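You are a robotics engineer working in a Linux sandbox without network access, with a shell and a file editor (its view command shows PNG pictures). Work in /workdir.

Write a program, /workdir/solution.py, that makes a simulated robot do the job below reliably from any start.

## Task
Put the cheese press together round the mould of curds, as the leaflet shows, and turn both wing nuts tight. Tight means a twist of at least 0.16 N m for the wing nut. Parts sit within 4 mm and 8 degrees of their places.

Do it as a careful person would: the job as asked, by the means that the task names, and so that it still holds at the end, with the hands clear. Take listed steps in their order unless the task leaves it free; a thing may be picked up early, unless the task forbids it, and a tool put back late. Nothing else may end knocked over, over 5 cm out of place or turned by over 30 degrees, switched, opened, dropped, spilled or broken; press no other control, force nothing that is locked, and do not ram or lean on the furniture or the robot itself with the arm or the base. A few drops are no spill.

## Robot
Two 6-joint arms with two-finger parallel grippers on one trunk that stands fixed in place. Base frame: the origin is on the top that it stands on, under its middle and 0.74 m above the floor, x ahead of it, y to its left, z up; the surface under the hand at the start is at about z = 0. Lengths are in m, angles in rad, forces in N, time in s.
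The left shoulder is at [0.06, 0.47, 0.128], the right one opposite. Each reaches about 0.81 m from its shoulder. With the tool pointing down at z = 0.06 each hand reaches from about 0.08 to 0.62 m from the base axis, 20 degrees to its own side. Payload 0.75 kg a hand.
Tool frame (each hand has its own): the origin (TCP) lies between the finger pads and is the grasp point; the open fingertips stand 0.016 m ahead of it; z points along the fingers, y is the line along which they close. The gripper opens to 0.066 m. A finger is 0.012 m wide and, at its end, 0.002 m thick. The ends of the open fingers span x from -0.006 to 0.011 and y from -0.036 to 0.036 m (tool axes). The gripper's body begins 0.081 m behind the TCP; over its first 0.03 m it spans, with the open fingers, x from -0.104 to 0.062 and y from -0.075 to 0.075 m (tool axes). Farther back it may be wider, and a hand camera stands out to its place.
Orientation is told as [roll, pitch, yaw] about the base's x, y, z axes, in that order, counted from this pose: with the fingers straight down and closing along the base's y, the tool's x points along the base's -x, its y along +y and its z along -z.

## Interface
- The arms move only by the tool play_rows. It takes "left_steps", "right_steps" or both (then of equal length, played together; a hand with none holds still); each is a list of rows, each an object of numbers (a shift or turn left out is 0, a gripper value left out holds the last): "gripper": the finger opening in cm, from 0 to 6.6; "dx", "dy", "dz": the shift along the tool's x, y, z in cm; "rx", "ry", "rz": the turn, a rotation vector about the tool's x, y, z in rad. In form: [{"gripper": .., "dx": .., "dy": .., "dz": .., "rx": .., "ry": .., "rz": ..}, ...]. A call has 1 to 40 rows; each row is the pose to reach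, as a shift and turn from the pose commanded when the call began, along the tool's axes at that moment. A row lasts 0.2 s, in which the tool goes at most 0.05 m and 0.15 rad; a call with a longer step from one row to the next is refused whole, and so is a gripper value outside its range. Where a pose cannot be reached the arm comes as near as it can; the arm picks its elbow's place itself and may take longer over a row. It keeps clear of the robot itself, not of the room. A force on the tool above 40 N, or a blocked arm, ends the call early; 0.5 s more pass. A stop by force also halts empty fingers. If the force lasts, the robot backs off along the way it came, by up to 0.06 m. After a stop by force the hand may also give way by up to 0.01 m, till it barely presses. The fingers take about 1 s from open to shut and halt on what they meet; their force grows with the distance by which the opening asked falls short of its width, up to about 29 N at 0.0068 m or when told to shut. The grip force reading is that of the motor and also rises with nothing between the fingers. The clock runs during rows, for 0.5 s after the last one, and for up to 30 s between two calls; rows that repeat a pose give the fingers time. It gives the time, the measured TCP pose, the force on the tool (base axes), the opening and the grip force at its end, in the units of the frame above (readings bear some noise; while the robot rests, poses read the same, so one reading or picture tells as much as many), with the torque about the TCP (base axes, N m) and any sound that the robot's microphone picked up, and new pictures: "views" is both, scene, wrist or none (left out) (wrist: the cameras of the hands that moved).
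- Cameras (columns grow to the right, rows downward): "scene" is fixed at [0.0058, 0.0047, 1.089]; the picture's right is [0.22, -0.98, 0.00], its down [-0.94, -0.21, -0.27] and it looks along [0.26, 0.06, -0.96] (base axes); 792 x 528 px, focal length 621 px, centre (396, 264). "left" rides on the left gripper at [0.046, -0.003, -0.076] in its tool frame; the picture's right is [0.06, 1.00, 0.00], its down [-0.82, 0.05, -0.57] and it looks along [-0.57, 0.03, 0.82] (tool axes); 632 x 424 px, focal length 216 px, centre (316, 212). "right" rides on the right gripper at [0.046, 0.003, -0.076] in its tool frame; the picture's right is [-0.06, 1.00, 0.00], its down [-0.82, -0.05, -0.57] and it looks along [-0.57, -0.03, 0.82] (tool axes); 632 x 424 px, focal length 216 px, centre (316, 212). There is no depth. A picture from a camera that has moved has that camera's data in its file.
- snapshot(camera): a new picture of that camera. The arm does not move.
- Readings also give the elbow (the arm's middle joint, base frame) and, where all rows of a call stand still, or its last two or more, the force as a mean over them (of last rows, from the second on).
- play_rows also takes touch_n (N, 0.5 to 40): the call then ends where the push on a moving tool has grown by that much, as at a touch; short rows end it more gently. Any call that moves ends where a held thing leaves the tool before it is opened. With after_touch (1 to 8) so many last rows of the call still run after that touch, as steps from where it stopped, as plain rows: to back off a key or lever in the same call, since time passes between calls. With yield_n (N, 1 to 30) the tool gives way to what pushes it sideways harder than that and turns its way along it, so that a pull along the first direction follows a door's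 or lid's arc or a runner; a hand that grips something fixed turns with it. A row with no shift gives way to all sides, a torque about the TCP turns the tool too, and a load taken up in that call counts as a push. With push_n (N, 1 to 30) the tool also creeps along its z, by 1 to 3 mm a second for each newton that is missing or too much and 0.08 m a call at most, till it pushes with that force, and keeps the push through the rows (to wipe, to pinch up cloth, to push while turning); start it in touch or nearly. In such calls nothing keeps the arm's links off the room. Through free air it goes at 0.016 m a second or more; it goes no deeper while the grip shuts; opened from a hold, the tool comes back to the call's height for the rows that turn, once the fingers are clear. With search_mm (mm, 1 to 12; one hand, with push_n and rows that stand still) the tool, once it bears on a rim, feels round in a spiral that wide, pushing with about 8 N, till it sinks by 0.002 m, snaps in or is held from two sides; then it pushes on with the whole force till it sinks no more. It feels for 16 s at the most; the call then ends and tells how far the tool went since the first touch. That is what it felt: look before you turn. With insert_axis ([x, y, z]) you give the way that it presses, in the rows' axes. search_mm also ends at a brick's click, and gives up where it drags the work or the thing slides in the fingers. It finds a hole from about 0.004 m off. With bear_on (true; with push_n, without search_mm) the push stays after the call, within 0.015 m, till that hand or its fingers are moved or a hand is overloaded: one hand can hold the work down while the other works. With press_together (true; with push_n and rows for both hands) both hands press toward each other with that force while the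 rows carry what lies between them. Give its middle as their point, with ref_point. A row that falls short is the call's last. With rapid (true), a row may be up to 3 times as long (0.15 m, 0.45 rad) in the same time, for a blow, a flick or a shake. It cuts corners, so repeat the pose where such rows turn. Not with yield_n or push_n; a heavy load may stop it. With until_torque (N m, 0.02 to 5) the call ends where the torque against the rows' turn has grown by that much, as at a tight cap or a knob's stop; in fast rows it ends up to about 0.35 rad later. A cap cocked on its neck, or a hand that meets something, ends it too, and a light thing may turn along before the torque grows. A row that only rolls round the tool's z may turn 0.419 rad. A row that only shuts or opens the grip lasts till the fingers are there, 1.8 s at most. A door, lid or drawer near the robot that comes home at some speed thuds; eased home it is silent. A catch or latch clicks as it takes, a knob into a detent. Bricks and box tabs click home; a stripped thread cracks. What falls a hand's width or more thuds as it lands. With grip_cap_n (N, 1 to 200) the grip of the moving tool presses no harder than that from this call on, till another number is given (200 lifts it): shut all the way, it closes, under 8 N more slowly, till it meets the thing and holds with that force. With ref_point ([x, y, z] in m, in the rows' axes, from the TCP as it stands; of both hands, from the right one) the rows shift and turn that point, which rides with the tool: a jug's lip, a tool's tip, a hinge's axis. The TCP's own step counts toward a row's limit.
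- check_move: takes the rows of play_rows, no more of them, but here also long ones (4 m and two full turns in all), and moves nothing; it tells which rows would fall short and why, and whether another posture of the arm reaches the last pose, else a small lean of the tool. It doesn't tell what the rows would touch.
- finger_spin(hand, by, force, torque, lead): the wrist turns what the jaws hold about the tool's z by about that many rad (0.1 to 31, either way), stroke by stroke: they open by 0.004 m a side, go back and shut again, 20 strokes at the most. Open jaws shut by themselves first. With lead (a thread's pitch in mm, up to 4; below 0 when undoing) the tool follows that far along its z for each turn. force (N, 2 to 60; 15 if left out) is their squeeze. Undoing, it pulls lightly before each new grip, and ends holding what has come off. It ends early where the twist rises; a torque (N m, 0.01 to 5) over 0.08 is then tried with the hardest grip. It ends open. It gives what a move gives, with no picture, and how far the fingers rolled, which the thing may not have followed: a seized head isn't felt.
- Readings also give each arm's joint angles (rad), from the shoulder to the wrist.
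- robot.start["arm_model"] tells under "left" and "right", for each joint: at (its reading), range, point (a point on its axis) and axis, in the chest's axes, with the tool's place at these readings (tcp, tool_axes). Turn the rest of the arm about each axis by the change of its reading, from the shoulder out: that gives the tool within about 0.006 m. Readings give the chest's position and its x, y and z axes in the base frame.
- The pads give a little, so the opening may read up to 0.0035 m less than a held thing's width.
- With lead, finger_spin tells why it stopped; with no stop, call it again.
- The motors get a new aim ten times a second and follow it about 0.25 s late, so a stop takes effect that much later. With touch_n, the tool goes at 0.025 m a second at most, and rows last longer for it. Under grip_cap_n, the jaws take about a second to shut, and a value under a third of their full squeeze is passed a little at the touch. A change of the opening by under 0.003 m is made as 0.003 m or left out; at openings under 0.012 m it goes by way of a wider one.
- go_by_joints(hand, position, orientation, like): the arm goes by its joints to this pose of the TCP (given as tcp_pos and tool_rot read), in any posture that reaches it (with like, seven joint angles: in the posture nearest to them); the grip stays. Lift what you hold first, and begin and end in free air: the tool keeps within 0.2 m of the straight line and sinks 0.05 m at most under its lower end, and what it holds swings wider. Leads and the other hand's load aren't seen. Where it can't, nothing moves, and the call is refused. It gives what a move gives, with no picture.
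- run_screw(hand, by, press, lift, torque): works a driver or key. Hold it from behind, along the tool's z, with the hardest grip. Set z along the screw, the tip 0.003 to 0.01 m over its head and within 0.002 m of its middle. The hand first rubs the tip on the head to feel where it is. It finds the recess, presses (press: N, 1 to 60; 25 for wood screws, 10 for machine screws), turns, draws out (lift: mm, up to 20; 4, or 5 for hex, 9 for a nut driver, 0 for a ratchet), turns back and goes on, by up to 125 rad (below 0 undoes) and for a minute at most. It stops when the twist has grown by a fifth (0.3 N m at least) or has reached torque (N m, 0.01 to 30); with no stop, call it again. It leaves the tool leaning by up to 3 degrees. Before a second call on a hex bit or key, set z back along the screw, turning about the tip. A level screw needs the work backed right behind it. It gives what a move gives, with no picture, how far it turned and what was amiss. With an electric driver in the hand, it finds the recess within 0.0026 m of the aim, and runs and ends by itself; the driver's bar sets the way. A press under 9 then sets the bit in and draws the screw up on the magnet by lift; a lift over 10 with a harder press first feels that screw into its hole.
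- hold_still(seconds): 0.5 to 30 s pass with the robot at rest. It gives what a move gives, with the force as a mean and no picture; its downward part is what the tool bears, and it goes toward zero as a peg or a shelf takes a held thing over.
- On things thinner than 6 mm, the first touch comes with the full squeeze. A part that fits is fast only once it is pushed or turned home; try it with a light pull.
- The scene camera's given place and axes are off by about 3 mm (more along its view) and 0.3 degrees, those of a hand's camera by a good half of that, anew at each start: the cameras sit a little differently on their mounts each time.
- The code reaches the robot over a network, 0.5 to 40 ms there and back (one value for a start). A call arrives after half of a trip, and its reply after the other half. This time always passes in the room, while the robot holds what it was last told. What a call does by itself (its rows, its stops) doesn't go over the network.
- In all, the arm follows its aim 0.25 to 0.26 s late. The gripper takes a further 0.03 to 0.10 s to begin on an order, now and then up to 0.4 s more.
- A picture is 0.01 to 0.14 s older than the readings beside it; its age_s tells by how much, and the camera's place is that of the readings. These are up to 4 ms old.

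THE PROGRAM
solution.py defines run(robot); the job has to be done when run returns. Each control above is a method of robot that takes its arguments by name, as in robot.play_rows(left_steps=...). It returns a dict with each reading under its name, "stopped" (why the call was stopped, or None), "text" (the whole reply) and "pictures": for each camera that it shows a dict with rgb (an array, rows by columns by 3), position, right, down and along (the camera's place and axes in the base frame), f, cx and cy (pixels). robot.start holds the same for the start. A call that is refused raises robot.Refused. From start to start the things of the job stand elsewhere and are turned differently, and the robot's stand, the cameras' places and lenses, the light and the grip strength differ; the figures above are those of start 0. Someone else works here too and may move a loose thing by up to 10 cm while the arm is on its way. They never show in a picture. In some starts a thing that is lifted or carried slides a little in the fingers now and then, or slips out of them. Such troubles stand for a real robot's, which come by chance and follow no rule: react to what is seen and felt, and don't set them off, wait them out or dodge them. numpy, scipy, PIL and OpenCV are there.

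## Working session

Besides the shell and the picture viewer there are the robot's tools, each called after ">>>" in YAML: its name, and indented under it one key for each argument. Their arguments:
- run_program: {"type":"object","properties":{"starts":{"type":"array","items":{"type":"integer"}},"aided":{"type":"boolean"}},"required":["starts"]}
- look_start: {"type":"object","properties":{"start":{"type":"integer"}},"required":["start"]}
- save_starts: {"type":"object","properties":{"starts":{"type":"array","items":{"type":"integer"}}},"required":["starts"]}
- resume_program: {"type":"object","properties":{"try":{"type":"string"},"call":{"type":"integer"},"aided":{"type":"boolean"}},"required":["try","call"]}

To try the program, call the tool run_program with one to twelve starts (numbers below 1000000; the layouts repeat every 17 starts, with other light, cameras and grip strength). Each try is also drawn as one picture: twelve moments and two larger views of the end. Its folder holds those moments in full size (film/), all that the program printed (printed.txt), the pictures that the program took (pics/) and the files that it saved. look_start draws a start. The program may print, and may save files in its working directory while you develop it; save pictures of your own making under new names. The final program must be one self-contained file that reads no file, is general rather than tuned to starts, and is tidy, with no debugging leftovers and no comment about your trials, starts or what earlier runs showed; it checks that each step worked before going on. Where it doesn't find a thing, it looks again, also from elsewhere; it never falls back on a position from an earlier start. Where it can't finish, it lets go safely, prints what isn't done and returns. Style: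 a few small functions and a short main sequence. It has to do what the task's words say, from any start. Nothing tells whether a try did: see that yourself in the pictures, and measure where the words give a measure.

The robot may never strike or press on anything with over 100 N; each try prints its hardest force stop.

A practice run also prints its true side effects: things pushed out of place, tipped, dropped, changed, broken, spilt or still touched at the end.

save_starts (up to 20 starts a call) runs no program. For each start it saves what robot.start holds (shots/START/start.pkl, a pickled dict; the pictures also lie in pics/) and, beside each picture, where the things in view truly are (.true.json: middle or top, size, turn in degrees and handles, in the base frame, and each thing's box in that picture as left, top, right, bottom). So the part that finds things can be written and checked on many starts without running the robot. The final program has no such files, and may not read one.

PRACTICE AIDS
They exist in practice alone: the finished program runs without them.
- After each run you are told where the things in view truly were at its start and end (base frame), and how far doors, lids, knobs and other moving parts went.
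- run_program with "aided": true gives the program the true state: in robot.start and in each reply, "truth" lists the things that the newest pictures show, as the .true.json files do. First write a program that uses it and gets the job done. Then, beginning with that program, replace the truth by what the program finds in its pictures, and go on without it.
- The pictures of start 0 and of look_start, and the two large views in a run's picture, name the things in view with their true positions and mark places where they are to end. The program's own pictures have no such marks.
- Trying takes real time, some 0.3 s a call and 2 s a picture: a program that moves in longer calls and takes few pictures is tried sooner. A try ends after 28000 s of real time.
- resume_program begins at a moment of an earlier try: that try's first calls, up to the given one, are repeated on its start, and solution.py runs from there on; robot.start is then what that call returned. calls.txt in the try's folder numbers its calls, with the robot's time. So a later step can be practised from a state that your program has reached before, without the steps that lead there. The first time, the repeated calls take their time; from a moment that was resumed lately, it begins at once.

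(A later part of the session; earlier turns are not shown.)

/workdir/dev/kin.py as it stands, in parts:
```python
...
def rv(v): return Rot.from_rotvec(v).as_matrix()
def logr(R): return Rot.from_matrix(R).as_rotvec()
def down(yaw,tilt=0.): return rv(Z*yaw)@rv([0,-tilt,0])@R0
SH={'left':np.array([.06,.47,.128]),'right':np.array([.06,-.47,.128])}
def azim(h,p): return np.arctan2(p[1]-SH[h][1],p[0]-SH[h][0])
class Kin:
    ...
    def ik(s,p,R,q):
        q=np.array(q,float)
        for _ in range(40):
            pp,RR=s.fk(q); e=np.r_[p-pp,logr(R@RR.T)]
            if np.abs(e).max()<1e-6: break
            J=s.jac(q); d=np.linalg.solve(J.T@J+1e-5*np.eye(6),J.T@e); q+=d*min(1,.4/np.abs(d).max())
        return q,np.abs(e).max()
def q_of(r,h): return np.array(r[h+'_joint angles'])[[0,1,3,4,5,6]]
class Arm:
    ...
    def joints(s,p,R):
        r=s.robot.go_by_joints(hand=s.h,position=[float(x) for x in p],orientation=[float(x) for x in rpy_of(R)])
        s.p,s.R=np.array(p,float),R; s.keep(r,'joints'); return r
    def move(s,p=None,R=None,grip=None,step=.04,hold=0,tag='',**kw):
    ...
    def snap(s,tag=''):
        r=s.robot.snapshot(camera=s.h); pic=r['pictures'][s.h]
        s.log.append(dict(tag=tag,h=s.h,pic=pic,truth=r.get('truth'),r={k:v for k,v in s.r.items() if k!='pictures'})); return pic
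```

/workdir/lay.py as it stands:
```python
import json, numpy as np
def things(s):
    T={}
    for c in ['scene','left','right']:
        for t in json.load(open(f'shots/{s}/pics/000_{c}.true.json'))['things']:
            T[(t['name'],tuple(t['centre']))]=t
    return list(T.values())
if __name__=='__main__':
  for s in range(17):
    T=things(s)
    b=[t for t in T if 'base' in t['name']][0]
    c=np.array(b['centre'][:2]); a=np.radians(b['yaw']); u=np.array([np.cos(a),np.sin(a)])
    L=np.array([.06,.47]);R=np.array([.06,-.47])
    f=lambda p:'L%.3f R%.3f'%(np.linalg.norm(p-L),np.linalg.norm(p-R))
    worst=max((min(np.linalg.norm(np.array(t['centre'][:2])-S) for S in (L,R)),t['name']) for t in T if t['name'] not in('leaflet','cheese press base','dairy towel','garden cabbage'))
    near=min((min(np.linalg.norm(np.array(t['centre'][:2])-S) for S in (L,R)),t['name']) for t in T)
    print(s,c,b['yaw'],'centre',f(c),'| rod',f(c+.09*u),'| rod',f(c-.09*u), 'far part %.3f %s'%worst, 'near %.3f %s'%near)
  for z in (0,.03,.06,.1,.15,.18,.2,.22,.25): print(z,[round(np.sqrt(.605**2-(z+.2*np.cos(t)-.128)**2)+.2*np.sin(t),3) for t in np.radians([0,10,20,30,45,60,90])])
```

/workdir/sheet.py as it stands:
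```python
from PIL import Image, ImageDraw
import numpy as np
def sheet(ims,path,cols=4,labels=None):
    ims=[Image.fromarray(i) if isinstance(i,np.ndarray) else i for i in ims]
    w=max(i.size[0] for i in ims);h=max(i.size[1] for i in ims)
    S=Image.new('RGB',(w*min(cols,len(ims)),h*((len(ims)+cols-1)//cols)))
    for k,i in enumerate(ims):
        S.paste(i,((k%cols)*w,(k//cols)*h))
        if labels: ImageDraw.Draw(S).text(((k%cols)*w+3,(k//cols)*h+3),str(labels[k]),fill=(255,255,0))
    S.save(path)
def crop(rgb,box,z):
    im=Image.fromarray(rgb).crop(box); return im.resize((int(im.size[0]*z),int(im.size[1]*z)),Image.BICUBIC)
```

>>> run_program:
  starts: [0]
  aided: true

```text
start 0: the program ran to its end; ended at 65 s after 75 calls; force stops 0; side effects: none; picture: runs/004_start0/film.png
truly, at the start (base frame, m): cheese press base middle [0.403, 0.064, 0.1], turned -2.0 degrees; drip tray middle [0.453, 0.24, 0.007], turned -72.0 degrees; draining dish middle [0.222, 0.278, 0.011], turned -42.0 degrees; curd mould middle [0.354, -0.346, 0.035], turned 22.0 degrees; wooden follower middle [0.465, -0.198, 0.015], turned -154.0 degrees; pusher block middle [0.073, -0.169, 0.017], turned 125.0 degrees; pressure bar middle [0.213, -0.013, 0.01], turned -100.0 degrees; pressure gauge middle [0.405, 0.375, 0.036], turned -90.0 degrees; press spring middle [0.336, 0.482, 0.015], turned -72.0 degrees; brass collar middle [0.28, 0.445, 0.004], turned -169.0 degrees; press spring middle [0.414, -0.068, 0.015], turned 82.0 degrees; brass collar middle [0.08, -0.07, 0.004], turned -104.0 degrees; wing nut middle [0.115, 0.049, 0.008], turned -165.0 degrees; wing nut middle [0.217, -0.264, 0.008], turned -19.0 degrees; leaflet middle [0.684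, -0.017, 0.133], turned -90.0 degrees
truly, at the end (base frame, m): cheese press base middle [0.39, 0.032, 0.1], turned 4.0 degrees; drip tray middle [0.453, 0.24, 0.007], turned -72.0 degrees; draining dish middle [0.222, 0.278, 0.011], turned -42.0 degrees; curd mould middle [0.354, -0.346, 0.035], turned 22.0 degrees; wooden follower middle [0.465, -0.198, 0.015], turned -154.0 degrees; pusher block middle [0.073, -0.169, 0.017], turned 125.0 degrees; pressure bar middle [0.213, -0.013, 0.01], turned -100.0 degrees; pressure gauge middle [0.405, 0.375, 0.036], turned -90.0 degrees; press spring middle [0.336, 0.482, 0.015], turned -72.0 degrees; press spring middle [0.414, -0.068, 0.015], turned 82.0 degrees; brass collar middle [0.08, -0.07, 0.004], turned -104.0 degrees; wing nut middle [0.115, 0.049, 0.008], turned -165.0 degrees; wing nut middle [0.217, -0.264, 0.008], turned -19.0 degrees; leaflet middle [0.684, -0.017, 0.133], turned -90.0 degrees

v t41.6 cmd [4.2 4.2 0. ] p [ 3.8  8.  -6.9] rot [17.  17.   0.4] qerr [-6.5  8.7 12.5  0.1  3.4 -6.4] [-4.3  5.5 -2.6]
v t42.4 cmd [2.1 2.1 0. ] p [ 1.8  5.8 -6.8] rot [17.  17.   0.4] qerr [-6.3  8.8 12.3  0.   3.4 -7.2] [-4.6  6.5 -2.8]
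v t43.1 cmd [0. 0. 0.] p [-0.6  3.3 -6.8] rot [17.  17.   0.4] qerr [-5.2  8.8 12.3  0.   3.4 -6.1] [-4.1  4.6 -2.1]
v t43.9 cmd [-2.1 -2.1  0. ] p [-2.9  1.5 -6.8] rot [17.  17.   0.4] qerr [-4.   8.8 12.3  0.   3.4 -4.9] [-5.   5.7 -2.6]
v t44.6 cmd [-4.2 -4.2  0. ] p [-4.8 -0.8 -6.8] rot [17.  17.   0.4] qerr [-4.9  8.7 12.5  0.   3.4 -5.8] [-2.7  4.5 -1.2]
v t45.4 cmd [-2.1 -2.1  0. ] p [-4.3 -1.3 -6.8] rot [14.9 14.8 -0.6] qerr [ 3.   8.8 12.3  0.   0.4  2.1] [-2.9  1.3 -0.3]
v t46.1 cmd [0. 0. 0.] p [-2.8  0.4 -6.8] rot [14.9 14.8 -0.6] qerr [ 5.8  8.8 12.3  0.   0.4  3.9] [-3.   2.3  0.1]
hold t51.6 cmd [0. 0. 0.] p [-2.8  0.4 -6.8] rot [14.9 14.8 -0.6] qerr [ 5.8  8.8 12.3  0.   0.4  3.9] [-3.4  2.6  0.6]
low t54.3 cmd [   0.  -25. -178.] p [   2.3  -21.7 -177.8] rot [  -0.7    9.7 -776.6] qerr [-10.5   2.3  -4.3   3.7  10.8  -5.4] [-0.3  2.5  5.1]
push t55.5 cmd [   0.  -35. -178.] p [   1.2  -24.3 -183.7] rot [  12.2   18.5 -774.5] qerr [-19.1   3.2  18.5  -2.3  -0.9  -5.9] [-5.9 11.4  4.8]
[[0.4, 0.058, 0.1, 1.0]]
push t56.6 cmd [   0.  -45. -178.] p [   2.9  -32.2 -183.8] rot [  13.5   18.  -767.5] qerr [-22.    1.6  20.3  -4.4  -1.2  -2.9] [-5.3 10.8  2.5]
[[0.398, 0.055, 0.1, 3.0]]
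push t57.8 cmd [   0.  -55. -178.] p [   5.2  -39.3 -183.5] rot [  16.8   20.6 -757.4] qerr [-31.5  -0.4  22.2  -6.4   3.9   0.7] [-4.9 13.6  5.6]
[[0.396, 0.053, 0.1, 4.0]]
push t59.0 cmd [   0.  -65. -178.] p [   6.6  -49.  -183.7] rot [  18.1   20.1 -751.4] qerr [-32.3   2.2  18.2  -8.4   5.4   6.9] [-4.8 13.3  6.2]
[[0.395, 0.052, 0.1, 5.0]]
push t60.0 cmd [   0.  -75. -178.] p [   6.6  -58.7 -183.8] rot [  20.4   20.  -755.4] qerr [-30.6   1.2  18.3  -9.4   7.2   3.6] [-4.1 12.3  2.3]
[[0.394, 0.052, 0.1, 5.0]]
push t61.0 cmd [   0.  -85. -178.] p [   6.6  -67.9 -182.9] rot [  23.4   23.4 -757.4] qerr [-32.4  -0.3  20.7  -9.4  10.3   1.8] [-6.7 17.5  6.6]
[[0.395, 0.049, 0.1, 6.0]]
push t62.0 cmd [   0.  -95. -178.] p [   8.4  -76.  -182.2] rot [  26.2   24.7 -755.3] qerr [-34.8  -2.4  19.4 -11.4  16.6   0.5] [-6.4 17.3  8.1]
[[0.396, 0.042, 0.1, 6.0]]
push t63.0 cmd [   0. -105. -178.] p [  10.1  -84.6 -181.9] rot [  26.9   22.8 -752.4] qerr [-38.7  -5.   22.5 -13.4  15.2   1.6] [-6.1 17.8  8.8]
[[0.398, 0.034, 0.1, 7.0]]
```

```bash
cd /workdir; cat runs/004_start0/printed.txt | sed 's/  */ /g'
```

```text
j t4.6 cmd [0. 0. 0.] p [ 2.3 0.4 -9.8] rot [22.5 22.8 12.4] qerr [-5.2 27.8 -4.7 0. 7.4 5.9] [ 9.1 -7.9 2.2]
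hold t7.2 cmd [0. 0. 0.] p [ 2.2 0.6 -10.2] rot [22.5 22.8 12.4] qerr [-5.2 27.8 -1.7 0. 5.4 5.9] [ 7.4 -7.9 2.7]
hold t9.7 cmd [0. 0. 0.] p [ 2.2 0.6 -10.2] rot [22.5 22.8 12.4] qerr [-5.2 27.8 -1.7 0. 5.4 5.9] [ 7.7 -7. 2.7]
null t10.4 cmd [0. 0. 0.] p [ 2.2 0.6 -10.2] rot [22.5 22.8 12.4] qerr [-5.2 27.8 -1.7 0. 5.4 5.9] [ 8.5 -8. 2. ]
z t11.2 cmd [ 0. 0. -3.] p [ 2.8 0.5 -12.2] rot [19.7 19.9 10.4] qerr [-5.2 27. -3.7 0. 5.2 3.9] [ 7.3 -6.8 2.6]
z t11.9 cmd [ 0. 0. -6.] p [ 2.7 0.2 -13.7] rot [18.3 18.5 10.4] qerr [-5.2 26.1 -8.6 0. 9. 3.9] [ 7. -5.9 3. ]
z t12.7 cmd [ 0. 0. -9.] p [ 2. 0.4 -16.9] rot [19.7 19.9 10.4] qerr [-5.2 25.1 -5.4 0. 8.8 3.9] [ 6. -5.9 3.2]
z t13.4 cmd [ 0. 0. -12.] p [ 2.3 0.1 -18.9] rot [18.3 18.5 10.4] qerr [-5.2 24. -7.1 0. 9.6 3.9] [ 5.8 -5.7 2.5]
z t14.1 cmd [ 0. 0. -15.] p [ 1.9 0.7 -23.4] rot [18.3 18.5 8.4] qerr [-5.2 22.8 -1.6 0. 5.3 3.9] [ 7.2 -6.3 3.1]
z t14.9 cmd [ 0. 0. -18.] p [ 1.6 1. -25.7] rot [17.6 17.8 8.4] qerr [-5.2 21.6 -1. 0. 5. 3.9] [ 4.6 -4.1 3. ]
z t15.6 cmd [ 0. 0. -15.] p [ 0.3 2.1 -25.9] rot [23.2 23.4 8.4] qerr [-5.2 22.8 7.4 0. 3.3 3.9] [ 1.6 -1.3 -2. ]
z t16.4 cmd [ 0. 0. -12.] p [ -0.6 3. -25.9] rot [28.2 28.4 8.4] qerr [-5.2 24. 15.9 0. 0.6 3.9] [-1.2 1.5 -5.8]
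z t17.1 cmd [ 0. 0. -9.] p [ -0.8 3. -23.6] rot [29.6 29.8 9.4] qerr [-5.2 25.1 17.6 0. -0.2 3.9] [ 0.8 1.6 -4.6]
z t17.9 cmd [ 0. 0. -6.] p [ -0.8 2.3 -20.7] rot [29.6 29.8 5.4] qerr [-1.2 26.1 15.4 0. -1. 3.9] [ 0. 2.4 -3.4]
z t18.6 cmd [ 0. 0. -3.] p [ -1.4 2.6 -18. ] rot [31. 31.2 5.4] qerr [-1.2 26. 17.3 0. 1.2 3.9] [-0.7 1.4 -4.6]
z t19.4 cmd [0. 0. 0.] p [ -1.8 2.9 -15.2] rot [31. 31.2 5.4] qerr [-1.2 22.8 21.3 0. -1.6 3.9] [ 0.3 0.6 -6. ]
z t20.1 cmd [0. 0. 3.] p [ -1.1 2.5 -12.1] rot [31. 31.2 5.4] qerr [-1.2 23.5 20.4 0. -1.4 3.9] [-0.8 0.5 -4.6]
z t20.8 cmd [0. 0. 6.] p [-0.7 2.1 -8.2] rot [28.2 28.4 7.4] qerr [-1.2 24.2 16.6 0. -0.2 3.9] [-0.5 2. -5.6]
z t21.6 cmd [0. 0. 3.] p [ 0.2 1.4 -8.1] rot [24.7 24.8 5.4] qerr [-1.2 23.5 7.4 0. 4.6 3.9] [ 4.1 -3.4 -0.4]
z t22.3 cmd [0. 0. 0.] p [ 1.3 0. -7.9] rot [18.3 18.4 5.4] qerr [-1.2 22.8 -1.7 0. 5.4 3.9] [ 6. -6.4 2.5]
u t23.1 cmd [ 2.1 -2.1 0. ] p [ 1.3 0. -7.7] rot [19.7 19.9 5.4] qerr [-1.2 12.8 10.1 0. 4.6 3.9] [-5.9 6.9 -4.9]
u t23.8 cmd [ 4.2 -4.2 0. ] p [ 2.5 -1.2 -6.9] rot [16.9 18.4 5.4] qerr [-1.2 6.8 14. 0. 4.7 3.9] [-7.3 7.6 -3.8]
u t24.6 cmd [ 6.4 -6.4 0. ] p [ 4.4 -2.9 -6.5] rot [16.9 18.4 5.4] qerr [-1.2 4.8 15.1 0. 5.7 3.9] [-6.6 7.3 -4.2]
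u t25.3 cmd [ 8.5 -8.5 0. ] p [ 6.2 -5. -7. ] rot [16.9 18.4 5.4] qerr [-1.2 3.7 19.3 0. 2.5 3.9] [-6.7 6.5 -3.8]
u t26.0 cmd [ 10.6 -10.6 0. ] p [ 7.7 -6.5 -7.7] rot [16.9 18.4 5.4] qerr [-1.2 2.6 21.7 0. -0.7 3.9] [-8.3 7.2 -3.9]
u t26.8 cmd [ 12.7 -12.7 0. ] p [ 9.5 -8.5 -7.9] rot [16.9 18.4 5.4] qerr [-1.2 1.4 23.2 0. -1.1 3.9] [-7.3 7.2 -4.5]
u t27.5 cmd [ 10.6 -10.6 0. ] p [ 9.8 -8.8 -7.8] rot [16.9 18.4 5.4] qerr [-1.2 12.6 9.7 0. 2.3 3.9] [0.1 1.1 0. ]
u t28.3 cmd [ 8.5 -8.5 0. ] p [ 9.6 -8.3 -8.8] rot [18.3 18.4 5.4] qerr [-1.2 22.7 0.3 0. 3.5 3.9] [ 6.8 -6.7 2.4]
u t29.0 cmd [ 6.4 -6.4 0. ] p [ 8.1 -6.6 -10.4] rot [21.2 21.3 5.4] qerr [-1.2 27.8 -2.9 0. 3.7 3.9] [ 8.4 -8.7 2.6]
u t29.8 cmd [ 4.2 -4.2 0. ] p [ 5.9 -4.4 -9.6] rot [21.2 21.3 5.4] qerr [-1.2 27.8 -2. 0. 4.7 3.9] [ 7.5 -8. 2.8]
u t30.5 cmd [ 2.1 -2.1 0. ] p [ 2.8 -1.7 -11. ] rot [21.2 21.3 5.4] qerr [-1.2 23.8 6.1 0. -1.4 3.9] [ 9. -7.6 2.4]
u t31.2 cmd [0. 0. 0.] p [ 1.3 0. -10.3] rot [19.7 19.9 5.4] qerr [-1.2 24.8 2.3 0. 1.4 3.9] [ 8.5 -7.3 2.5]
u t32.0 cmd [-2.1 2.1 0. ] p [-0.3 1.7 -9.5] rot [19.7 19.9 5.4] qerr [-1.2 25.8 -1.4 0. 3.1 3.9] [ 8.6 -7.8 2.6]
u t32.7 cmd [-4.2 4.2 0. ] p [-2.3 3.7 -9.6] rot [19.7 19.9 5.4] qerr [-3.2 27.7 -1.9 0. 3.8 2.9] [ 7.6 -7.9 2.7]
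u t33.5 cmd [-2.1 2.1 0. ] p [-2.4 3.7 -9.6] rot [19.7 19.9 5.4] qerr [-1.2 17.8 10.6 0. 1.1 3.9] [-0.4 1.4 -1.8]
u t34.2 cmd [0. 0. 0.] p [-1.9 3.2 -8.6] rot [17.6 17.7 5.4] qerr [-1.2 7.8 19.3 0. -1.6 3.9] [-6. 6.8 -3.3]
v t35.0 cmd [2.1 2.1 0. ] p [-1.9 3. -8. ] rot [17.6 17.7 3.4] qerr [ 6.7 7.8 18.3 0. 0.4 8.8] [-7.4 5.8 -4. ]
v t35.7 cmd [4.2 4.2 0. ] p [-0.1 5. -7.8] rot [17. 17. 0.4] qerr [ 7.5 7.7 18.5 0.1 0.4 6.6] [-6.8 5.5 -4.6]
v t36.4 cmd [6.4 6.4 0. ] p [ 1.8 6.5 -7.4] rot [17. 17. 0.4] qerr [ 8.4 7.5 16.7 0.1 1.3 8.5] [-6. 5.3 -3.8]
v t37.2 cmd [8.5 8.5 0. ] p [ 4.3 8.7 -7.1] rot [17. 17. 0.4] qerr [ 7.2 7.2 13.1 0.1 1.3 8.3] [-8. 5.6 -3.8]
v t37.9 cmd [10.6 10.6 0. ] p [ 6.7 11.3 -6.9] rot [17. 17. 0.4] qerr [ 6.1 7.8 13.5 0.1 1.2 7.2] [-6.7 4.6 -3. ]
v t38.7 cmd [12.7 12.7 0. ] p [ 8.7 13. -7. ] rot [15.6 18.4 0.4] qerr [ 6.9 7.4 14.1 0.1 1. 6. ] [-6.7 4.9 -2.9]
v t39.4 cmd [10.6 10.6 0. ] p [ 8.9 13.3 -7. ] rot [15.6 18.4 0.4] qerr [-1.9 7.8 13.5 0.1 1.2 -1.8] [-3.6 5.1 -1.4]
v t40.2 cmd [8.5 8.5 0. ] p [ 8.4 12.7 -7. ] rot [15.6 18.4 0.4] qerr [-8.8 8.2 13.1 0.1 1.3 -7.7] [-5.2 6.3 -3. ]
v t40.9 cmd [6.4 6.4 0. ] p [ 6.3 10.4 -7.2] rot [17. 17. 0.4] qerr [-7.6 8.5 12.7 0.1 1.3 -6.5] [-5.6 5.7 -3.1]
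v t41.6 cmd [4.2 4.2 0. ] p [ 3.8 8. -6.9] rot [17. 17. 0.4] qerr [-6.5 8.7 12.5 0.1 3.4 -6.4] [-4.3 5.5 -2.6]
v t42.4 cmd [2.1 2.1 0. ] p [ 1.8 5.8 -6.8] rot [17. 17. 0.4] qerr [-6.3 8.8 12.3 0. 3.4 -7.2] [-4.6 6.5 -2.8]
v t43.1 cmd [0. 0. 0.] p [-0.6 3.3 -6.8] rot [17. 17. 0.4] qerr [-5.2 8.8 12.3 0. 3.4 -6.1] [-4.1 4.6 -2.1]
v t43.9 cmd [-2.1 -2.1 0. ] p [-2.9 1.5 -6.8] rot [17. 17. 0.4] qerr [-4. 8.8 12.3 0. 3.4 -4.9] [-5. 5.7 -2.6]
v t44.6 cmd [-4.2 -4.2 0. ] p [-4.8 -0.8 -6.8] rot [17. 17. 0.4] qerr [-4.9 8.7 12.5 0. 3.4 -5.8] [-2.7 4.5 -1.2]
v t45.4 cmd [-2.1 -2.1 0. ] p [-4.3 -1.3 -6.8] rot [14.9 14.8 -0.6] qerr [ 3. 8.8 12.3 0. 0.4 2.1] [-2.9 1.3 -0.3]
v t46.1 cmd [0. 0. 0.] p [-2.8 0.4 -6.8] rot [14.9 14.8 -0.6] qerr [ 5.8 8.8 12.3 0. 0.4 3.9] [-3. 2.3 0.1]
hold t51.6 cmd [0. 0. 0.] p [-2.8 0.4 -6.8] rot [14.9 14.8 -0.6] qerr [ 5.8 8.8 12.3 0. 0.4 3.9] [-3.4 2.6 0.6]
low t54.3 cmd [ 0. -25. -178.] p [ 2.3 -21.7 -177.8] rot [ -0.7 9.7 -776.6] qerr [-10.5 2.3 -4.3 3.7 10.8 -5.4] [-0.3 2.5 5.1]
push t55.5 cmd [ 0. -35. -178.] p [ 1.2 -24.3 -183.7] rot [ 12.2 18.5 -774.5] qerr [-19.1 3.2 18.5 -2.3 -0.9 -5.9] [-5.9 11.4 4.8]
[[0.4, 0.058, 0.1, 1.0]]
push t56.6 cmd [ 0. -45. -178.] p [ 2.9 -32.2 -183.8] rot [ 13.5 18. -767.5] qerr [-22. 1.6 20.3 -4.4 -1.2 -2.9] [-5.3 10.8 2.5]
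[[0.398, 0.055, 0.1, 3.0]]
push t57.8 cmd [ 0. -55. -178.] p [ 5.2 -39.3 -183.5] rot [ 16.8 20.6 -757.4] qerr [-31.5 -0.4 22.2 -6.4 3.9 0.7] [-4.9 13.6 5.6]
[[0.396, 0.053, 0.1, 4.0]]
push t59.0 cmd [ 0. -65. -178.] p [ 6.6 -49. -183.7] rot [ 18.1 20.1 -751.4] qerr [-32.3 2.2 18.2 -8.4 5.4 6.9] [-4.8 13.3 6.2]
[[0.395, 0.052, 0.1, 5.0]]
push t60.0 cmd [ 0. -75. -178.] p [ 6.6 -58.7 -183.8] rot [ 20.4 20. -755.4] qerr [-30.6 1.2 18.3 -9.4 7.2 3.6] [-4.1 12.3 2.3]
[[0.394, 0.052, 0.1, 5.0]]
push t61.0 cmd [ 0. -85. -178.] p [ 6.6 -67.9 -182.9] rot [ 23.4 23.4 -757.4] qerr [-32.4 -0.3 20.7 -9.4 10.3 1.8] [-6.7 17.5 6.6]
[[0.395, 0.049, 0.1, 6.0]]
push t62.0 cmd [ 0. -95. -178.] p [ 8.4 -76. -182.2] rot [ 26.2 24.7 -755.3] qerr [-34.8 -2.4 19.4 -11.4 16.6 0.5] [-6.4 17.3 8.1]
[[0.396, 0.042, 0.1, 6.0]]
push t63.0 cmd [ 0. -105. -178.] p [ 10.1 -84.6 -181.9] rot [ 26.9 22.8 -752.4] qerr [-38.7 -5. 22.5 -13.4 15.2 1.6] [-6.1 17.8 8.8]
[[0.398, 0.034, 0.1, 7.0]]
```

```bash
cd /workdir
cat > dev/e3.py <<'EOF'
def run(robot):
    log=[]
    A={h:Arm(robot,h,log) for h in SH}
    K={h:Kin(robot.start['arm_model'][h]) for h in SH}
    b=[t for t in robot.start['truth'] if 'base' in t['name']][0]; c=np.array(b['centre'])
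    log.append(dict(tag='start',start={k:v for k,v in robot.start.items() if k!='pictures'}))
    for h,a in A.items():
        a.move(a.p+[0,0,.06]); a.joints([.25,SH[h][1],.28],down(0))
    log.append(dict(tag='scene',pic=robot.snapshot(camera='scene')['pictures']['scene']))
    rng=np.random.default_rng(int(c[0]*1000))
    for h,a in A.items():
        n=0
        while n<16:
            p=np.array([c[0]+rng.uniform(-.2,.08),c[1]+np.sign(SH[h][1])*rng.uniform(-.05,.25),rng.uniform(.25,.3)])
            az=azim(h,p); R=rv(Z*az)@rv([rng.uniform(-.3,.3),-rng.uniform(-.1,.8),0])@down(rng.uniform(-2,2)*(n%2))
            cam=p+R@[.046,0,-.076]; d=R.T@(np.array([c[0],c[1],.02])-cam); d/=np.linalg.norm(d)
            if not(-.45<d[0]<.35 and abs(d[1])<.5): continue
            if min((p+R@[-.104,y,-.081])[2] for y in(-.03,.03))<.25: continue
            q,err=K[h].ik(p,R,q_of(a.r,h))
            if err>1e-4 or q[2]<.5 or (q<K[h].rng[:,0]+.05).any() or (q>K[h].rng[:,1]-.05).any() or np.linalg.norm(p[:2])<.22: continue
            a.move(p,R,hold=1); a.snap('base'); n+=1
            if n%4==0:
                for d in ([0,0,.015],[0,0,-.015],[.015,.015,0],[-.015,-.015,0]):
                    a.move(a.p+d,hold=1); a.snap('wig')
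        a.move([.25,SH[h][1],.28],down(0))
    pickle.dump(log,open('log.pkl','wb'))
EOF
cat dev/kin.py dev/e3.py > solution.py
```

```text
(no output)
```

>>> run_program:
  starts: [4,5,3]
  aided: true

```text
start 4: the program ran to its end; ended at 128 s after 135 calls; force stops 0; side effects: none; picture: runs/005_start4/film.png
truly, at the start (base frame, m): cheese press base middle [0.377, 0.032, 0.1], turned -89.0 degrees; drip tray middle [0.502, 0.229, 0.007], turned 2.0 degrees; draining dish middle [0.289, 0.317, 0.011], turned 86.0 degrees; curd mould middle [0.308, -0.179, 0.035], turned -85.0 degrees; wooden follower middle [0.525, 0.035, 0.015], turned 82.0 degrees; pusher block middle [0.49, -0.202, 0.017], turned -107.0 degrees; pressure bar middle [0.255, 0.089, 0.01], turned -87.0 degrees; pressure gauge middle [0.405, 0.375, 0.036], turned -90.0 degrees; press spring middle [0.285, 0.458, 0.015], turned 81.0 degrees; brass collar middle [0.165, 0.041, 0.004], turned -114.0 degrees; press spring middle [0.246, -0.357, 0.015], turned -89.0 degrees; brass collar middle [0.348, -0.311, 0.004], turned 37.0 degrees; wing nut middle [0.19, 0.361, 0.008], turned 162.0 degrees; wing nut middle [0.101, -0.064, 0.008], turned -57.0 degrees; leaflet middle [0.693, -0.017, 0.133], turned -89.0 degrees
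truly, at the end (base frame, m): cheese press base middle [0.377, 0.032, 0.1], turned -89.0 degrees; drip tray middle [0.502, 0.229, 0.007], turned 2.0 degrees; draining dish middle [0.289, 0.317, 0.011], turned 86.0 degrees; curd mould middle [0.308, -0.179, 0.035], turned -85.0 degrees; wooden follower middle [0.525, 0.035, 0.015], turned 82.0 degrees; pusher block middle [0.49, -0.202, 0.017], turned -107.0 degrees; pressure bar middle [0.255, 0.089, 0.01], turned -87.0 degrees; pressure gauge middle [0.405, 0.375, 0.036], turned -90.0 degrees; press spring middle [0.285, 0.458, 0.015], turned 81.0 degrees; brass collar middle [0.165, 0.041, 0.004], turned -114.0 degrees; press spring middle [0.246, -0.357, 0.015], turned -89.0 degrees; brass collar middle [0.348, -0.311, 0.004], turned 37.0 degrees; wing nut middle [0.19, 0.361, 0.008], turned 162.0 degrees; wing nut middle [0.101, -0.064, 0.008], turned -57.0 degrees

start 5: the program ran to its end; ended at 120 s after 135 calls; force stops 0; side effects: none; picture: runs/005_start5/film.png
truly, at the start (base frame, m): cheese press base middle [0.268, 0.017, 0.1], turned -90.0 degrees; drip tray middle [0.551, 0.378, 0.007], turned 179.0 degrees; draining dish middle [0.169, 0.316, 0.011], turned 104.0 degrees; curd mould middle [0.282, -0.239, 0.035], turned 174.0 degrees; wooden follower middle [0.451, 0.049, 0.015], turned 95.0 degrees; pusher block middle [0.409, -0.203, 0.017], turned -161.0 degrees; pressure bar middle [0.114, 0.094, 0.01], turned 108.0 degrees; pressure gauge middle [0.355, 0.375, 0.036], turned -90.0 degrees; press spring middle [0.321, 0.202, 0.015], turned -83.0 degrees; brass collar middle [0.467, 0.137, 0.004], turned 171.0 degrees; press spring middle [0.025, -0.14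, 0.015], turned -132.0 degrees; brass collar middle [0.123, -0.157, 0.004], turned -57.0 degrees; wing nut middle [0.378, 0.18, 0.008], turned -155.0 degrees; wing nut middle [0.212, -0.33, 0.008], turned 28.0 degrees; leaflet middle [0.636, -0.008, 0.133], turned -93.0 degrees
truly, at the end (base frame, m): cheese press base middle [0.268, 0.017, 0.1], turned -90.0 degrees; drip tray middle [0.551, 0.378, 0.007], turned 179.0 degrees; draining dish middle [0.169, 0.316, 0.011], turned 104.0 degrees; curd mould middle [0.282, -0.239, 0.035], turned 174.0 degrees; wooden follower middle [0.451, 0.049, 0.015], turned 95.0 degrees; pusher block middle [0.409, -0.203, 0.017], turned -161.0 degrees; pressure bar middle [0.114, 0.094, 0.01], turned 108.0 degrees; pressure gauge middle [0.355, 0.375, 0.036], turned -90.0 degrees; press spring middle [0.321, 0.202, 0.015], turned -83.0 degrees; brass collar middle [0.467, 0.137, 0.004], turned 171.0 degrees; press spring middle [0.025, -0.14, 0.015], turned -132.0 degrees; brass collar middle [0.123, -0.157, 0.004], turned -57.0 degrees; wing nut middle [0.378, 0.18, 0.008], turned -155.0 degrees; wing nut middle [0.212, -0.33, 0.008], turned 28.0 degrees

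start 3: the program ran to its end; ended at 123 s after 135 calls; force stops 0; side effects: none; picture: runs/005_start3/film.png
truly, at the start (base frame, m): cheese press base middle [0.312, 0.038, 0.1], turned -179.0 degrees; drip tray middle [0.396, 0.199, 0.007], turned -98.0 degrees; draining dish middle [0.127, 0.29, 0.011], turned 20.0 degrees; curd mould middle [0.305, -0.336, 0.035], turned -154.0 degrees; wooden follower middle [0.467, -0.117, 0.015], turned 119.0 degrees; pusher block middle [0.006, -0.275, 0.017], turned -96.0 degrees; pressure bar middle [0.12, -0.053, 0.01], turned -99.0 degrees; pressure gauge middle [0.355, 0.325, 0.036], turned -90.0 degrees; press spring middle [0.292, 0.246, 0.015], turned 165.0 degrees; brass collar middle [0.088, 0.155, 0.004], turned 104.0 degrees; press spring middle [0.092, -0.286, 0.015], turned 3.0 degrees; brass collar middle [0.25, -0.088, 0.004], turned -62.0 degrees; wing nut middle [0.306, 0.4, 0.008], turned -176.0 degrees; wing nut middle [0.441, -0.283, 0.008], turned -44.0 degrees; leaflet middle [0.644, -0.02, 0.133], turned -90.0 degrees
truly, at the end (base frame, m): cheese press base middle [0.312, 0.038, 0.1], turned -179.0 degrees; drip tray middle [0.396, 0.199, 0.007], turned -98.0 degrees; draining dish middle [0.127, 0.29, 0.011], turned 20.0 degrees; curd mould middle [0.305, -0.336, 0.035], turned -154.0 degrees; wooden follower middle [0.467, -0.117, 0.015], turned 119.0 degrees; pusher block middle [0.006, -0.275, 0.017], turned -96.0 degrees; pressure bar middle [0.12, -0.053, 0.01], turned -99.0 degrees; pressure gauge middle [0.355, 0.325, 0.036], turned -90.0 degrees; press spring middle [0.292, 0.246, 0.015], turned 165.0 degrees; brass collar middle [0.088, 0.155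, 0.004], turned 104.0 degrees; press spring middle [0.092, -0.286, 0.015], turned 3.0 degrees; brass collar middle [0.25, -0.088, 0.004], turned -62.0 degrees; wing nut middle [0.306, 0.4, 0.008], turned -176.0 degrees; wing nut middle [0.441, -0.283, 0.008], turned -44.0 degrees
```

```bash
cd /workdir; cat > an2.py <<'EOF'
import sys; sys.path.insert(0,'dev')
from kin import *
from sheet import *
import cv2
ims=[]
for run,i in(('005_start4',6),('005_start5',40),('005_start3',12)):
    L=[e for e in pickle.load(open(f'runs/{run}/log.pkl','rb')) if 'pic' in e]
    rgb=L[i]['pic']['rgb']; f=np.log(rgb.astype(np.float32)+8)
    a=f[...,0]-f[...,1]; b=f[...,2]-f[...,1]
    vis=np.dstack([np.clip(128+250*a,0,255),np.clip(128+250*b,0,255),np.clip(128+250*b,0,255)]).astype(np.uint8)
    ims+=[rgb[:300],vis[:300]]
sheet(ims,'v/a.png',2)
EOF
python3 an2.py
```

```text
(no output)
```

View /workdir/v/a.png

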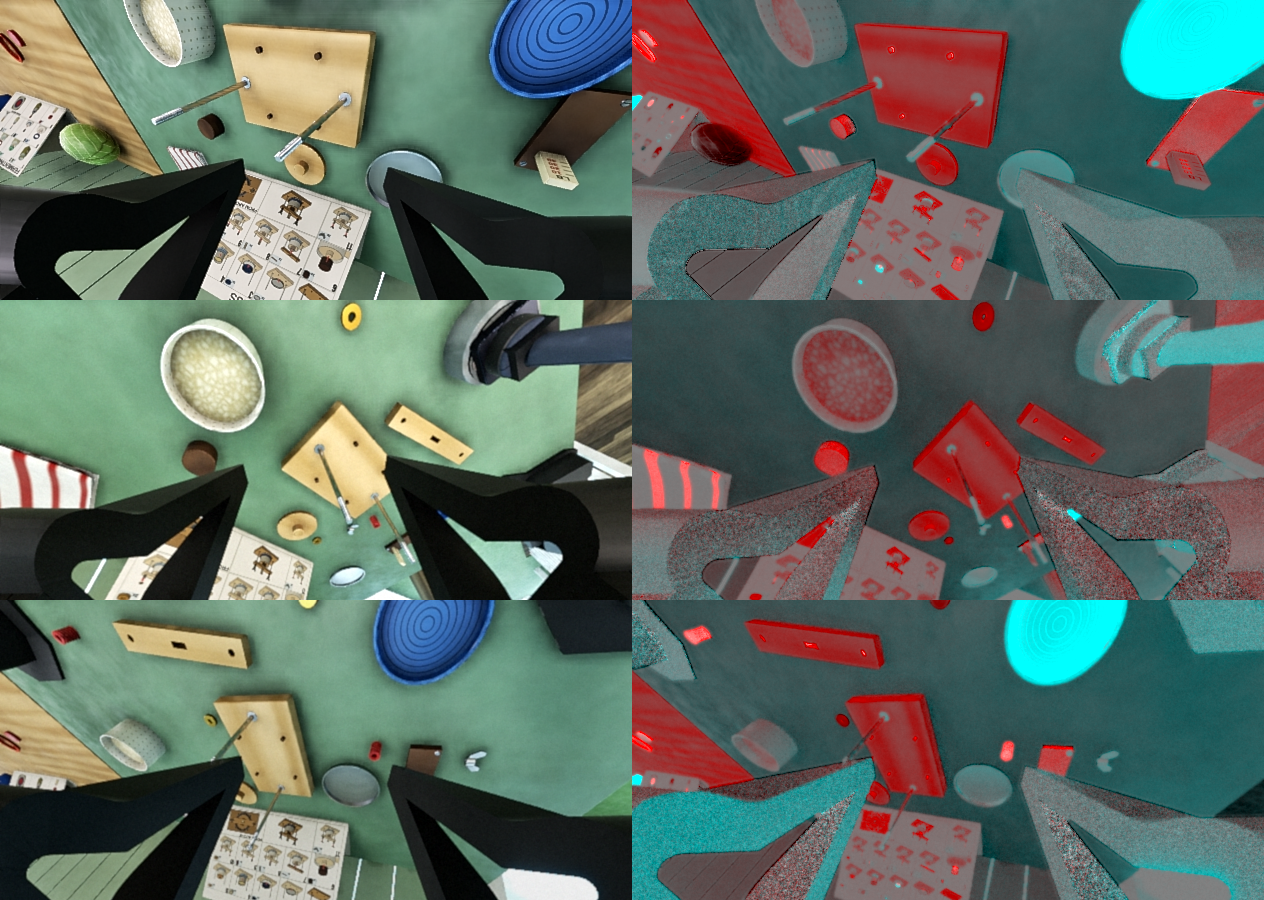

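```bash
cd /workdir; cat > dev/vis.py <<'EOF'
import cv2, numpy as np
from kin import *
from scipy.ndimage import gaussian_filter1d
def pose(p=(0,0,0),R=np.eye(3)):
    T=np.eye(4);T[:3,:3]=R;T[:3,3]=p;return T
inv=np.linalg.inv
def app(T,P): return P@T[:3,:3].T+T[:3,3]
def yawed(p,a): return pose(p,rv(Z*a))
def tw(x): return pose(x[:3],rv(x[3:]))
def untw(T): return np.r_[T[:3,3],logr(T[:3,:3])]
class View:
    def __init__(s,pic):
        s.rgb=pic['rgb'];s.f=pic['f'];s.c=np.array([pic['cx'],pic['cy']])-.5
        R=Rot.from_matrix(np.array([pic['right'],pic['down'],pic['along']]).T).as_matrix()
        s.T=pose(pic['position'],R)
        s.img=s.rgb.astype(np.float32)
        l=np.log(cv2.GaussianBlur(s.img,(0,0),.7)+8)
        a=l[...,0]-l[...,1];b=l[...,2]-l[...,1]
        green=(a<-.12)&(b<.1)&(b>-.45)&(s.img[...,1]>70)&(s.img[...,1]<235)
        s.table=np.array([np.median(a[green]),np.median(b[green]),np.median(s.img[...,1][green])])
        s.a=a-s.table[0];s.b=b-s.table[1];s.v=s.img.max(2)
    def px(s,P): return s.c+s.f*P[...,:2]/P[...,2:]
    def ray(s,uv):
        uv=np.asarray(uv,float); return np.concatenate([(uv-s.c)/s.f,np.ones(uv.shape[:-1]+(1,))],-1)
def sample(img,uv): return cv2.remap(img,uv[...,0].astype(np.float32),uv[...,1].astype(np.float32),cv2.INTER_LINEAR,borderMode=cv2.BORDER_REPLICATE)
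def draw(view,P,z=2,col=(255,0,255),box=None,im=None):
    if im is None: im=cv2.resize(view.rgb,None,fx=z,fy=z,interpolation=cv2.INTER_CUBIC)
    for u in view.px(P[P[:,2]>.01]):
        x,y=np.round((u+.5)*z-.5).astype(int)
        if 0<=x<im.shape[1] and 0<=y<im.shape[0]: cv2.circle(im,(int(x),int(y)),1 if z>2 else 0,col,-1)
    return im
# solids: (kind, centre, half sizes); edges: point, tangent, outward
def ring(c,r,n):
    t=np.arange(n)*2*np.pi/n; u=np.c_[np.cos(t),np.sin(t),0*t]
    return c+r*u,np.cross(Z,u),u
def line(a,b,n):
    t=(np.arange(n)+.5)[:,None]/n; a=np.array(a,float);b=np.array(b,float)
    return a+t*(b-a),np.tile((b-a)/np.linalg.norm(b-a),(n,1))
def cyl_edges(c,r,z0,z1,eye,n=24,ns=6):
    c=np.array([c[0],c[1],0.]);out=[]
    for z,sg in((z1,1),(z0,-1)):
        P,T,U=ring(c+Z*z,r,n); side=np.sum(U*(eye-P),1)>0; cap=sg*(eye[2]-z)>0
        k=side!=cap; out.append((P[k],T[k],(U+sg*Z)[k]))
    d=eye[:2]-c[:2];D=np.linalg.norm(d)
    if D>r*1.05 and ns:
        for sg in(1,-1):
            a=np.arctan2(d[1],d[0])+sg*np.arccos(r/D);u=np.array([np.cos(a),np.sin(a),0])
            P,T=line(c+r*u+Z*z0,c+r*u+Z*z1,ns); out.append((P,T,np.tile(u,(ns,1))))
    return [np.vstack(x) for x in zip(*out)]
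def box_edges(lo,hi,eye,step=.006):
    B=np.array([lo,hi],float);out=[]
    for k in range(3):
        i,j=(k+1)%3,(k+2)%3
        for si in(0,1):
            for sj in(0,1):
                if ((eye[i]-B[si,i])*(2*si-1)>0)==((eye[j]-B[sj,j])*(2*sj-1)>0): continue
                a=B[0].copy();a[i]=B[si,i];a[j]=B[sj,j];b=a.copy();b[k]=B[1,k]
                n=max(2,int(round((B[1,k]-B[0,k])/step)));P,T=line(a,b,n);u=np.zeros(3);u[i]=2*si-1;u[j]=2*sj-1
                out.append((P,T,np.tile(u,(n,1))))
    return [np.vstack(x) for x in zip(*out)]
def normals(view,P,T,U):
    uv=view.px(P);t=view.px(P+1e-4*T)-uv;n=np.c_[t[:,1],-t[:,0]];n/=np.linalg.norm(n,axis=1)[:,None]+1e-12
    n*=np.sign(np.sum(n*(view.px(P+1e-4*U)-uv),1))[:,None]
    return uv,n
def find_edges(view,uv,n,W,score=None):
    s=np.arange(-W-3,W+3.01,.5)
    t=np.c_[-n[:,1],n[:,0]]
    G=uv[:,None]+s[None,:,None]*n[:,None]
    prof=sum(sample(view.img,G+k*t[:,None]) for k in(-1,0,1))/3
    g=np.linalg.norm(gaussian_filter1d(prof,1.2,axis=1,order=1),axis=2)
    w=g.copy()
    if score is not None:
        m=sample(score,G); w=g*np.clip(np.roll(m,4,1)-np.roll(m,-4,1),0,1)
    dark=sample(view.finger,G)
    w[(np.roll(dark,4,1)>.3)|(np.roll(dark,-4,1)>.3)]=0
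    pk=(g>=np.roll(g,1,1))&(g>np.roll(g,-1,1));pk[:,:6]=0;pk[:,-6:]=0
    w=w*pk*np.exp(-.5*(s/W)**2)
    i=w.argmax(1);r=np.arange(len(i));i=np.clip(i,1,len(s)-2)
    d=.5*(g[r,i-1]-g[r,i+1])/np.minimum(g[r,i-1]-2*g[r,i]+g[r,i+1],-1e-6)
    H,Wd=view.v.shape
    ok=(w[r,i]>1.5)&(uv[:,0]>3)&(uv[:,0]<Wd-4)&(uv[:,1]>3)&(uv[:,1]<H-4)
    return s[i]+.5*np.clip(d,-1,1),ok
EOF
cat > an3.py <<'EOF'
import sys; sys.path.insert(0,'dev')
from vis import *
from sheet import *
from scipy.optimize import least_squares
np.set_printoptions(precision=2,suppress=True,linewidth=200)
G0=dict(L=.112,W=.072,H=.02,rx=.09,px=.05,py=.048,pr=.004,ph=.008,wr=.009,rr=.004,rh=.199)
def edges(g,eye):
    E=[(box_edges([-g['L'],-g['W'],0],[g['L'],g['W'],g['H']],eye,.008),0)]
    for sx in(1,-1):
        for sy in(1,-1): E.append((cyl_edges((sx*g['px'],sy*g['py']),g['pr'],g['H'],g['H']+g['ph'],eye,8,1),1))
        E.append((cyl_edges((sx*g['rx'],0),g['wr'],g['H'],g['H']+.0015,eye,12,0),2))
        E.append((cyl_edges((sx*g['rx'],0),g['rr'],g['H']+.03,g['rh'],eye,8,14),3))
    return [np.vstack([e[0][k] for e in E]) for k in range(3)]+[np.concatenate([np.full(len(e[0][0]),e[1]) for e in E])]
def prep(v):
    v.finger=(cv2.morphologyEx((v.v<48).astype(np.uint8),cv2.MORPH_OPEN,np.ones((7,7)))).astype(np.float32)
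    v.wood=np.clip((v.a-.3)/.15,0,1)*np.clip((-v.b+.05)/.1,0,1)*np.clip((v.v-60)/30,0,1)
def fitbase(v,T,g):
    prep(v)
    eye=inv(T)[:3,3]
    P,Tn,U,k=edges(g,eye)
    m=np.zeros(v.v.shape,np.uint8); cv2.fillConvexPoly(m,cv2.convexHull(v.px(app(T,P[k==0])).astype(np.int32)),1)
    ring_=cv2.dilate(m,np.ones((13,13)))-m
    S=(v.wood*2-1)*(1-v.finger); tm=m.astype(np.float32)-ring_*.5
    Sp=cv2.copyMakeBorder(S.astype(np.float32),40,40,40,40,cv2.BORDER_CONSTANT,value=0)
    cc=cv2.matchTemplate(Sp,tm.astype(np.float32),cv2.TM_CCORR); iy,ix=np.unravel_index(cc.argmax(),cc.shape)
    r0=T[:3,3]/np.linalg.norm(T[:3,3]); r1=v.ray(v.px(T[:3,3])+[ix-40,iy-40]); r1/=np.linalg.norm(r1)
    T=pose(R=rv(np.cross(r0,r1)))@T; T0=T.copy()
    for W in(12,8,5,4,3,2,2):
        P,Tn,U,k=edges(g,inv(T)[:3,3]); Pc=app(T,P); uv,n=normals(v,Pc,Tn@T[:3,:3].T,U@T[:3,:3].T)
        d=np.zeros(len(P));ok=np.zeros(len(P),bool)
        for kk,sc in((0,v.wood),(1,1-v.wood),(2,1-v.wood),(3,None)):
            if W>5 and kk==3: continue
            d[k==kk],ok[k==kk]=find_edges(v,uv[k==kk],n[k==kk],W if kk==0 else min(W,4),sc if kk!=1 else None)
        ok&=Pc[:,2]>.02
        tgt=uv+d[:,None]*n
        f=lambda x:np.r_[np.sum((v.px(app(T@tw(x),P[ok]))-tgt[ok])*n[ok],1),untw(inv(T0)@T@tw(x))*[20,20,20,3,3,3]]
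        r=least_squares(f,np.zeros(6),loss='cauchy',f_scale=max(.4,W/6),x_scale=[1,1,1,10,10,10]); T=T@tw(r.x)
    return T,dict(P=P,k=k,ok=ok,tgt=tgt,n=n,eye=None,res=r.fun[:-6])
if __name__=='__main__':
    ims=[];out=[]
    for run in('005_start4','005_start5','005_start3'):
        LL=pickle.load(open(f'runs/{run}/log.pkl','rb')); b=[t for t in LL[0]['start']['truth'] if 'base' in t['name']][0]
        B=yawed([*b['centre'][:2],0],np.radians(b['yaw']))
        for i,e in enumerate([e for e in LL if 'pic' in e and 'h' in e]):
            v=View(e['pic']); T,info=fitbase(v,inv(v.T)@B,G0)
            out.append((run,e['h'],e['tag'],e['r'],v.T,B,T,info))
            if i in(5,39) : ims.append(draw(v,app(T,info['P']))[:560,300:1000])
    pickle.dump(out,open('fit3.pkl','wb'))
    sheet(ims[:4],'v/a.png',2)
    print([round(float(np.median(abs(o[-1]['res']))),2) for o in out][::4])
EOF
time python3 an3.py
```

```text
[0.48, 0.36, 0.39, 0.22, 0.34, 0.32, 0.34, 0.34, 0.43, 0.38, 0.47, 0.17, 0.28, 0.27, 0.35, 0.24, 0.38, 0.37, 0.26, 0.62, 0.39, 0.28, 0.36, 0.29, 0.27, 0.31, 0.27, 0.28, 0.17, 0.22, 0.21, 0.35, 0.26, 0.35, 0.27, 0.4, 0.33, 0.27, 0.26, 0.3, 0.53, 0.35, 0.39, 0.44, 0.27, 0.42, 0.41, 0.25]
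real	0m27.128s
user	0m26.378s
sys	0m0.542s
```

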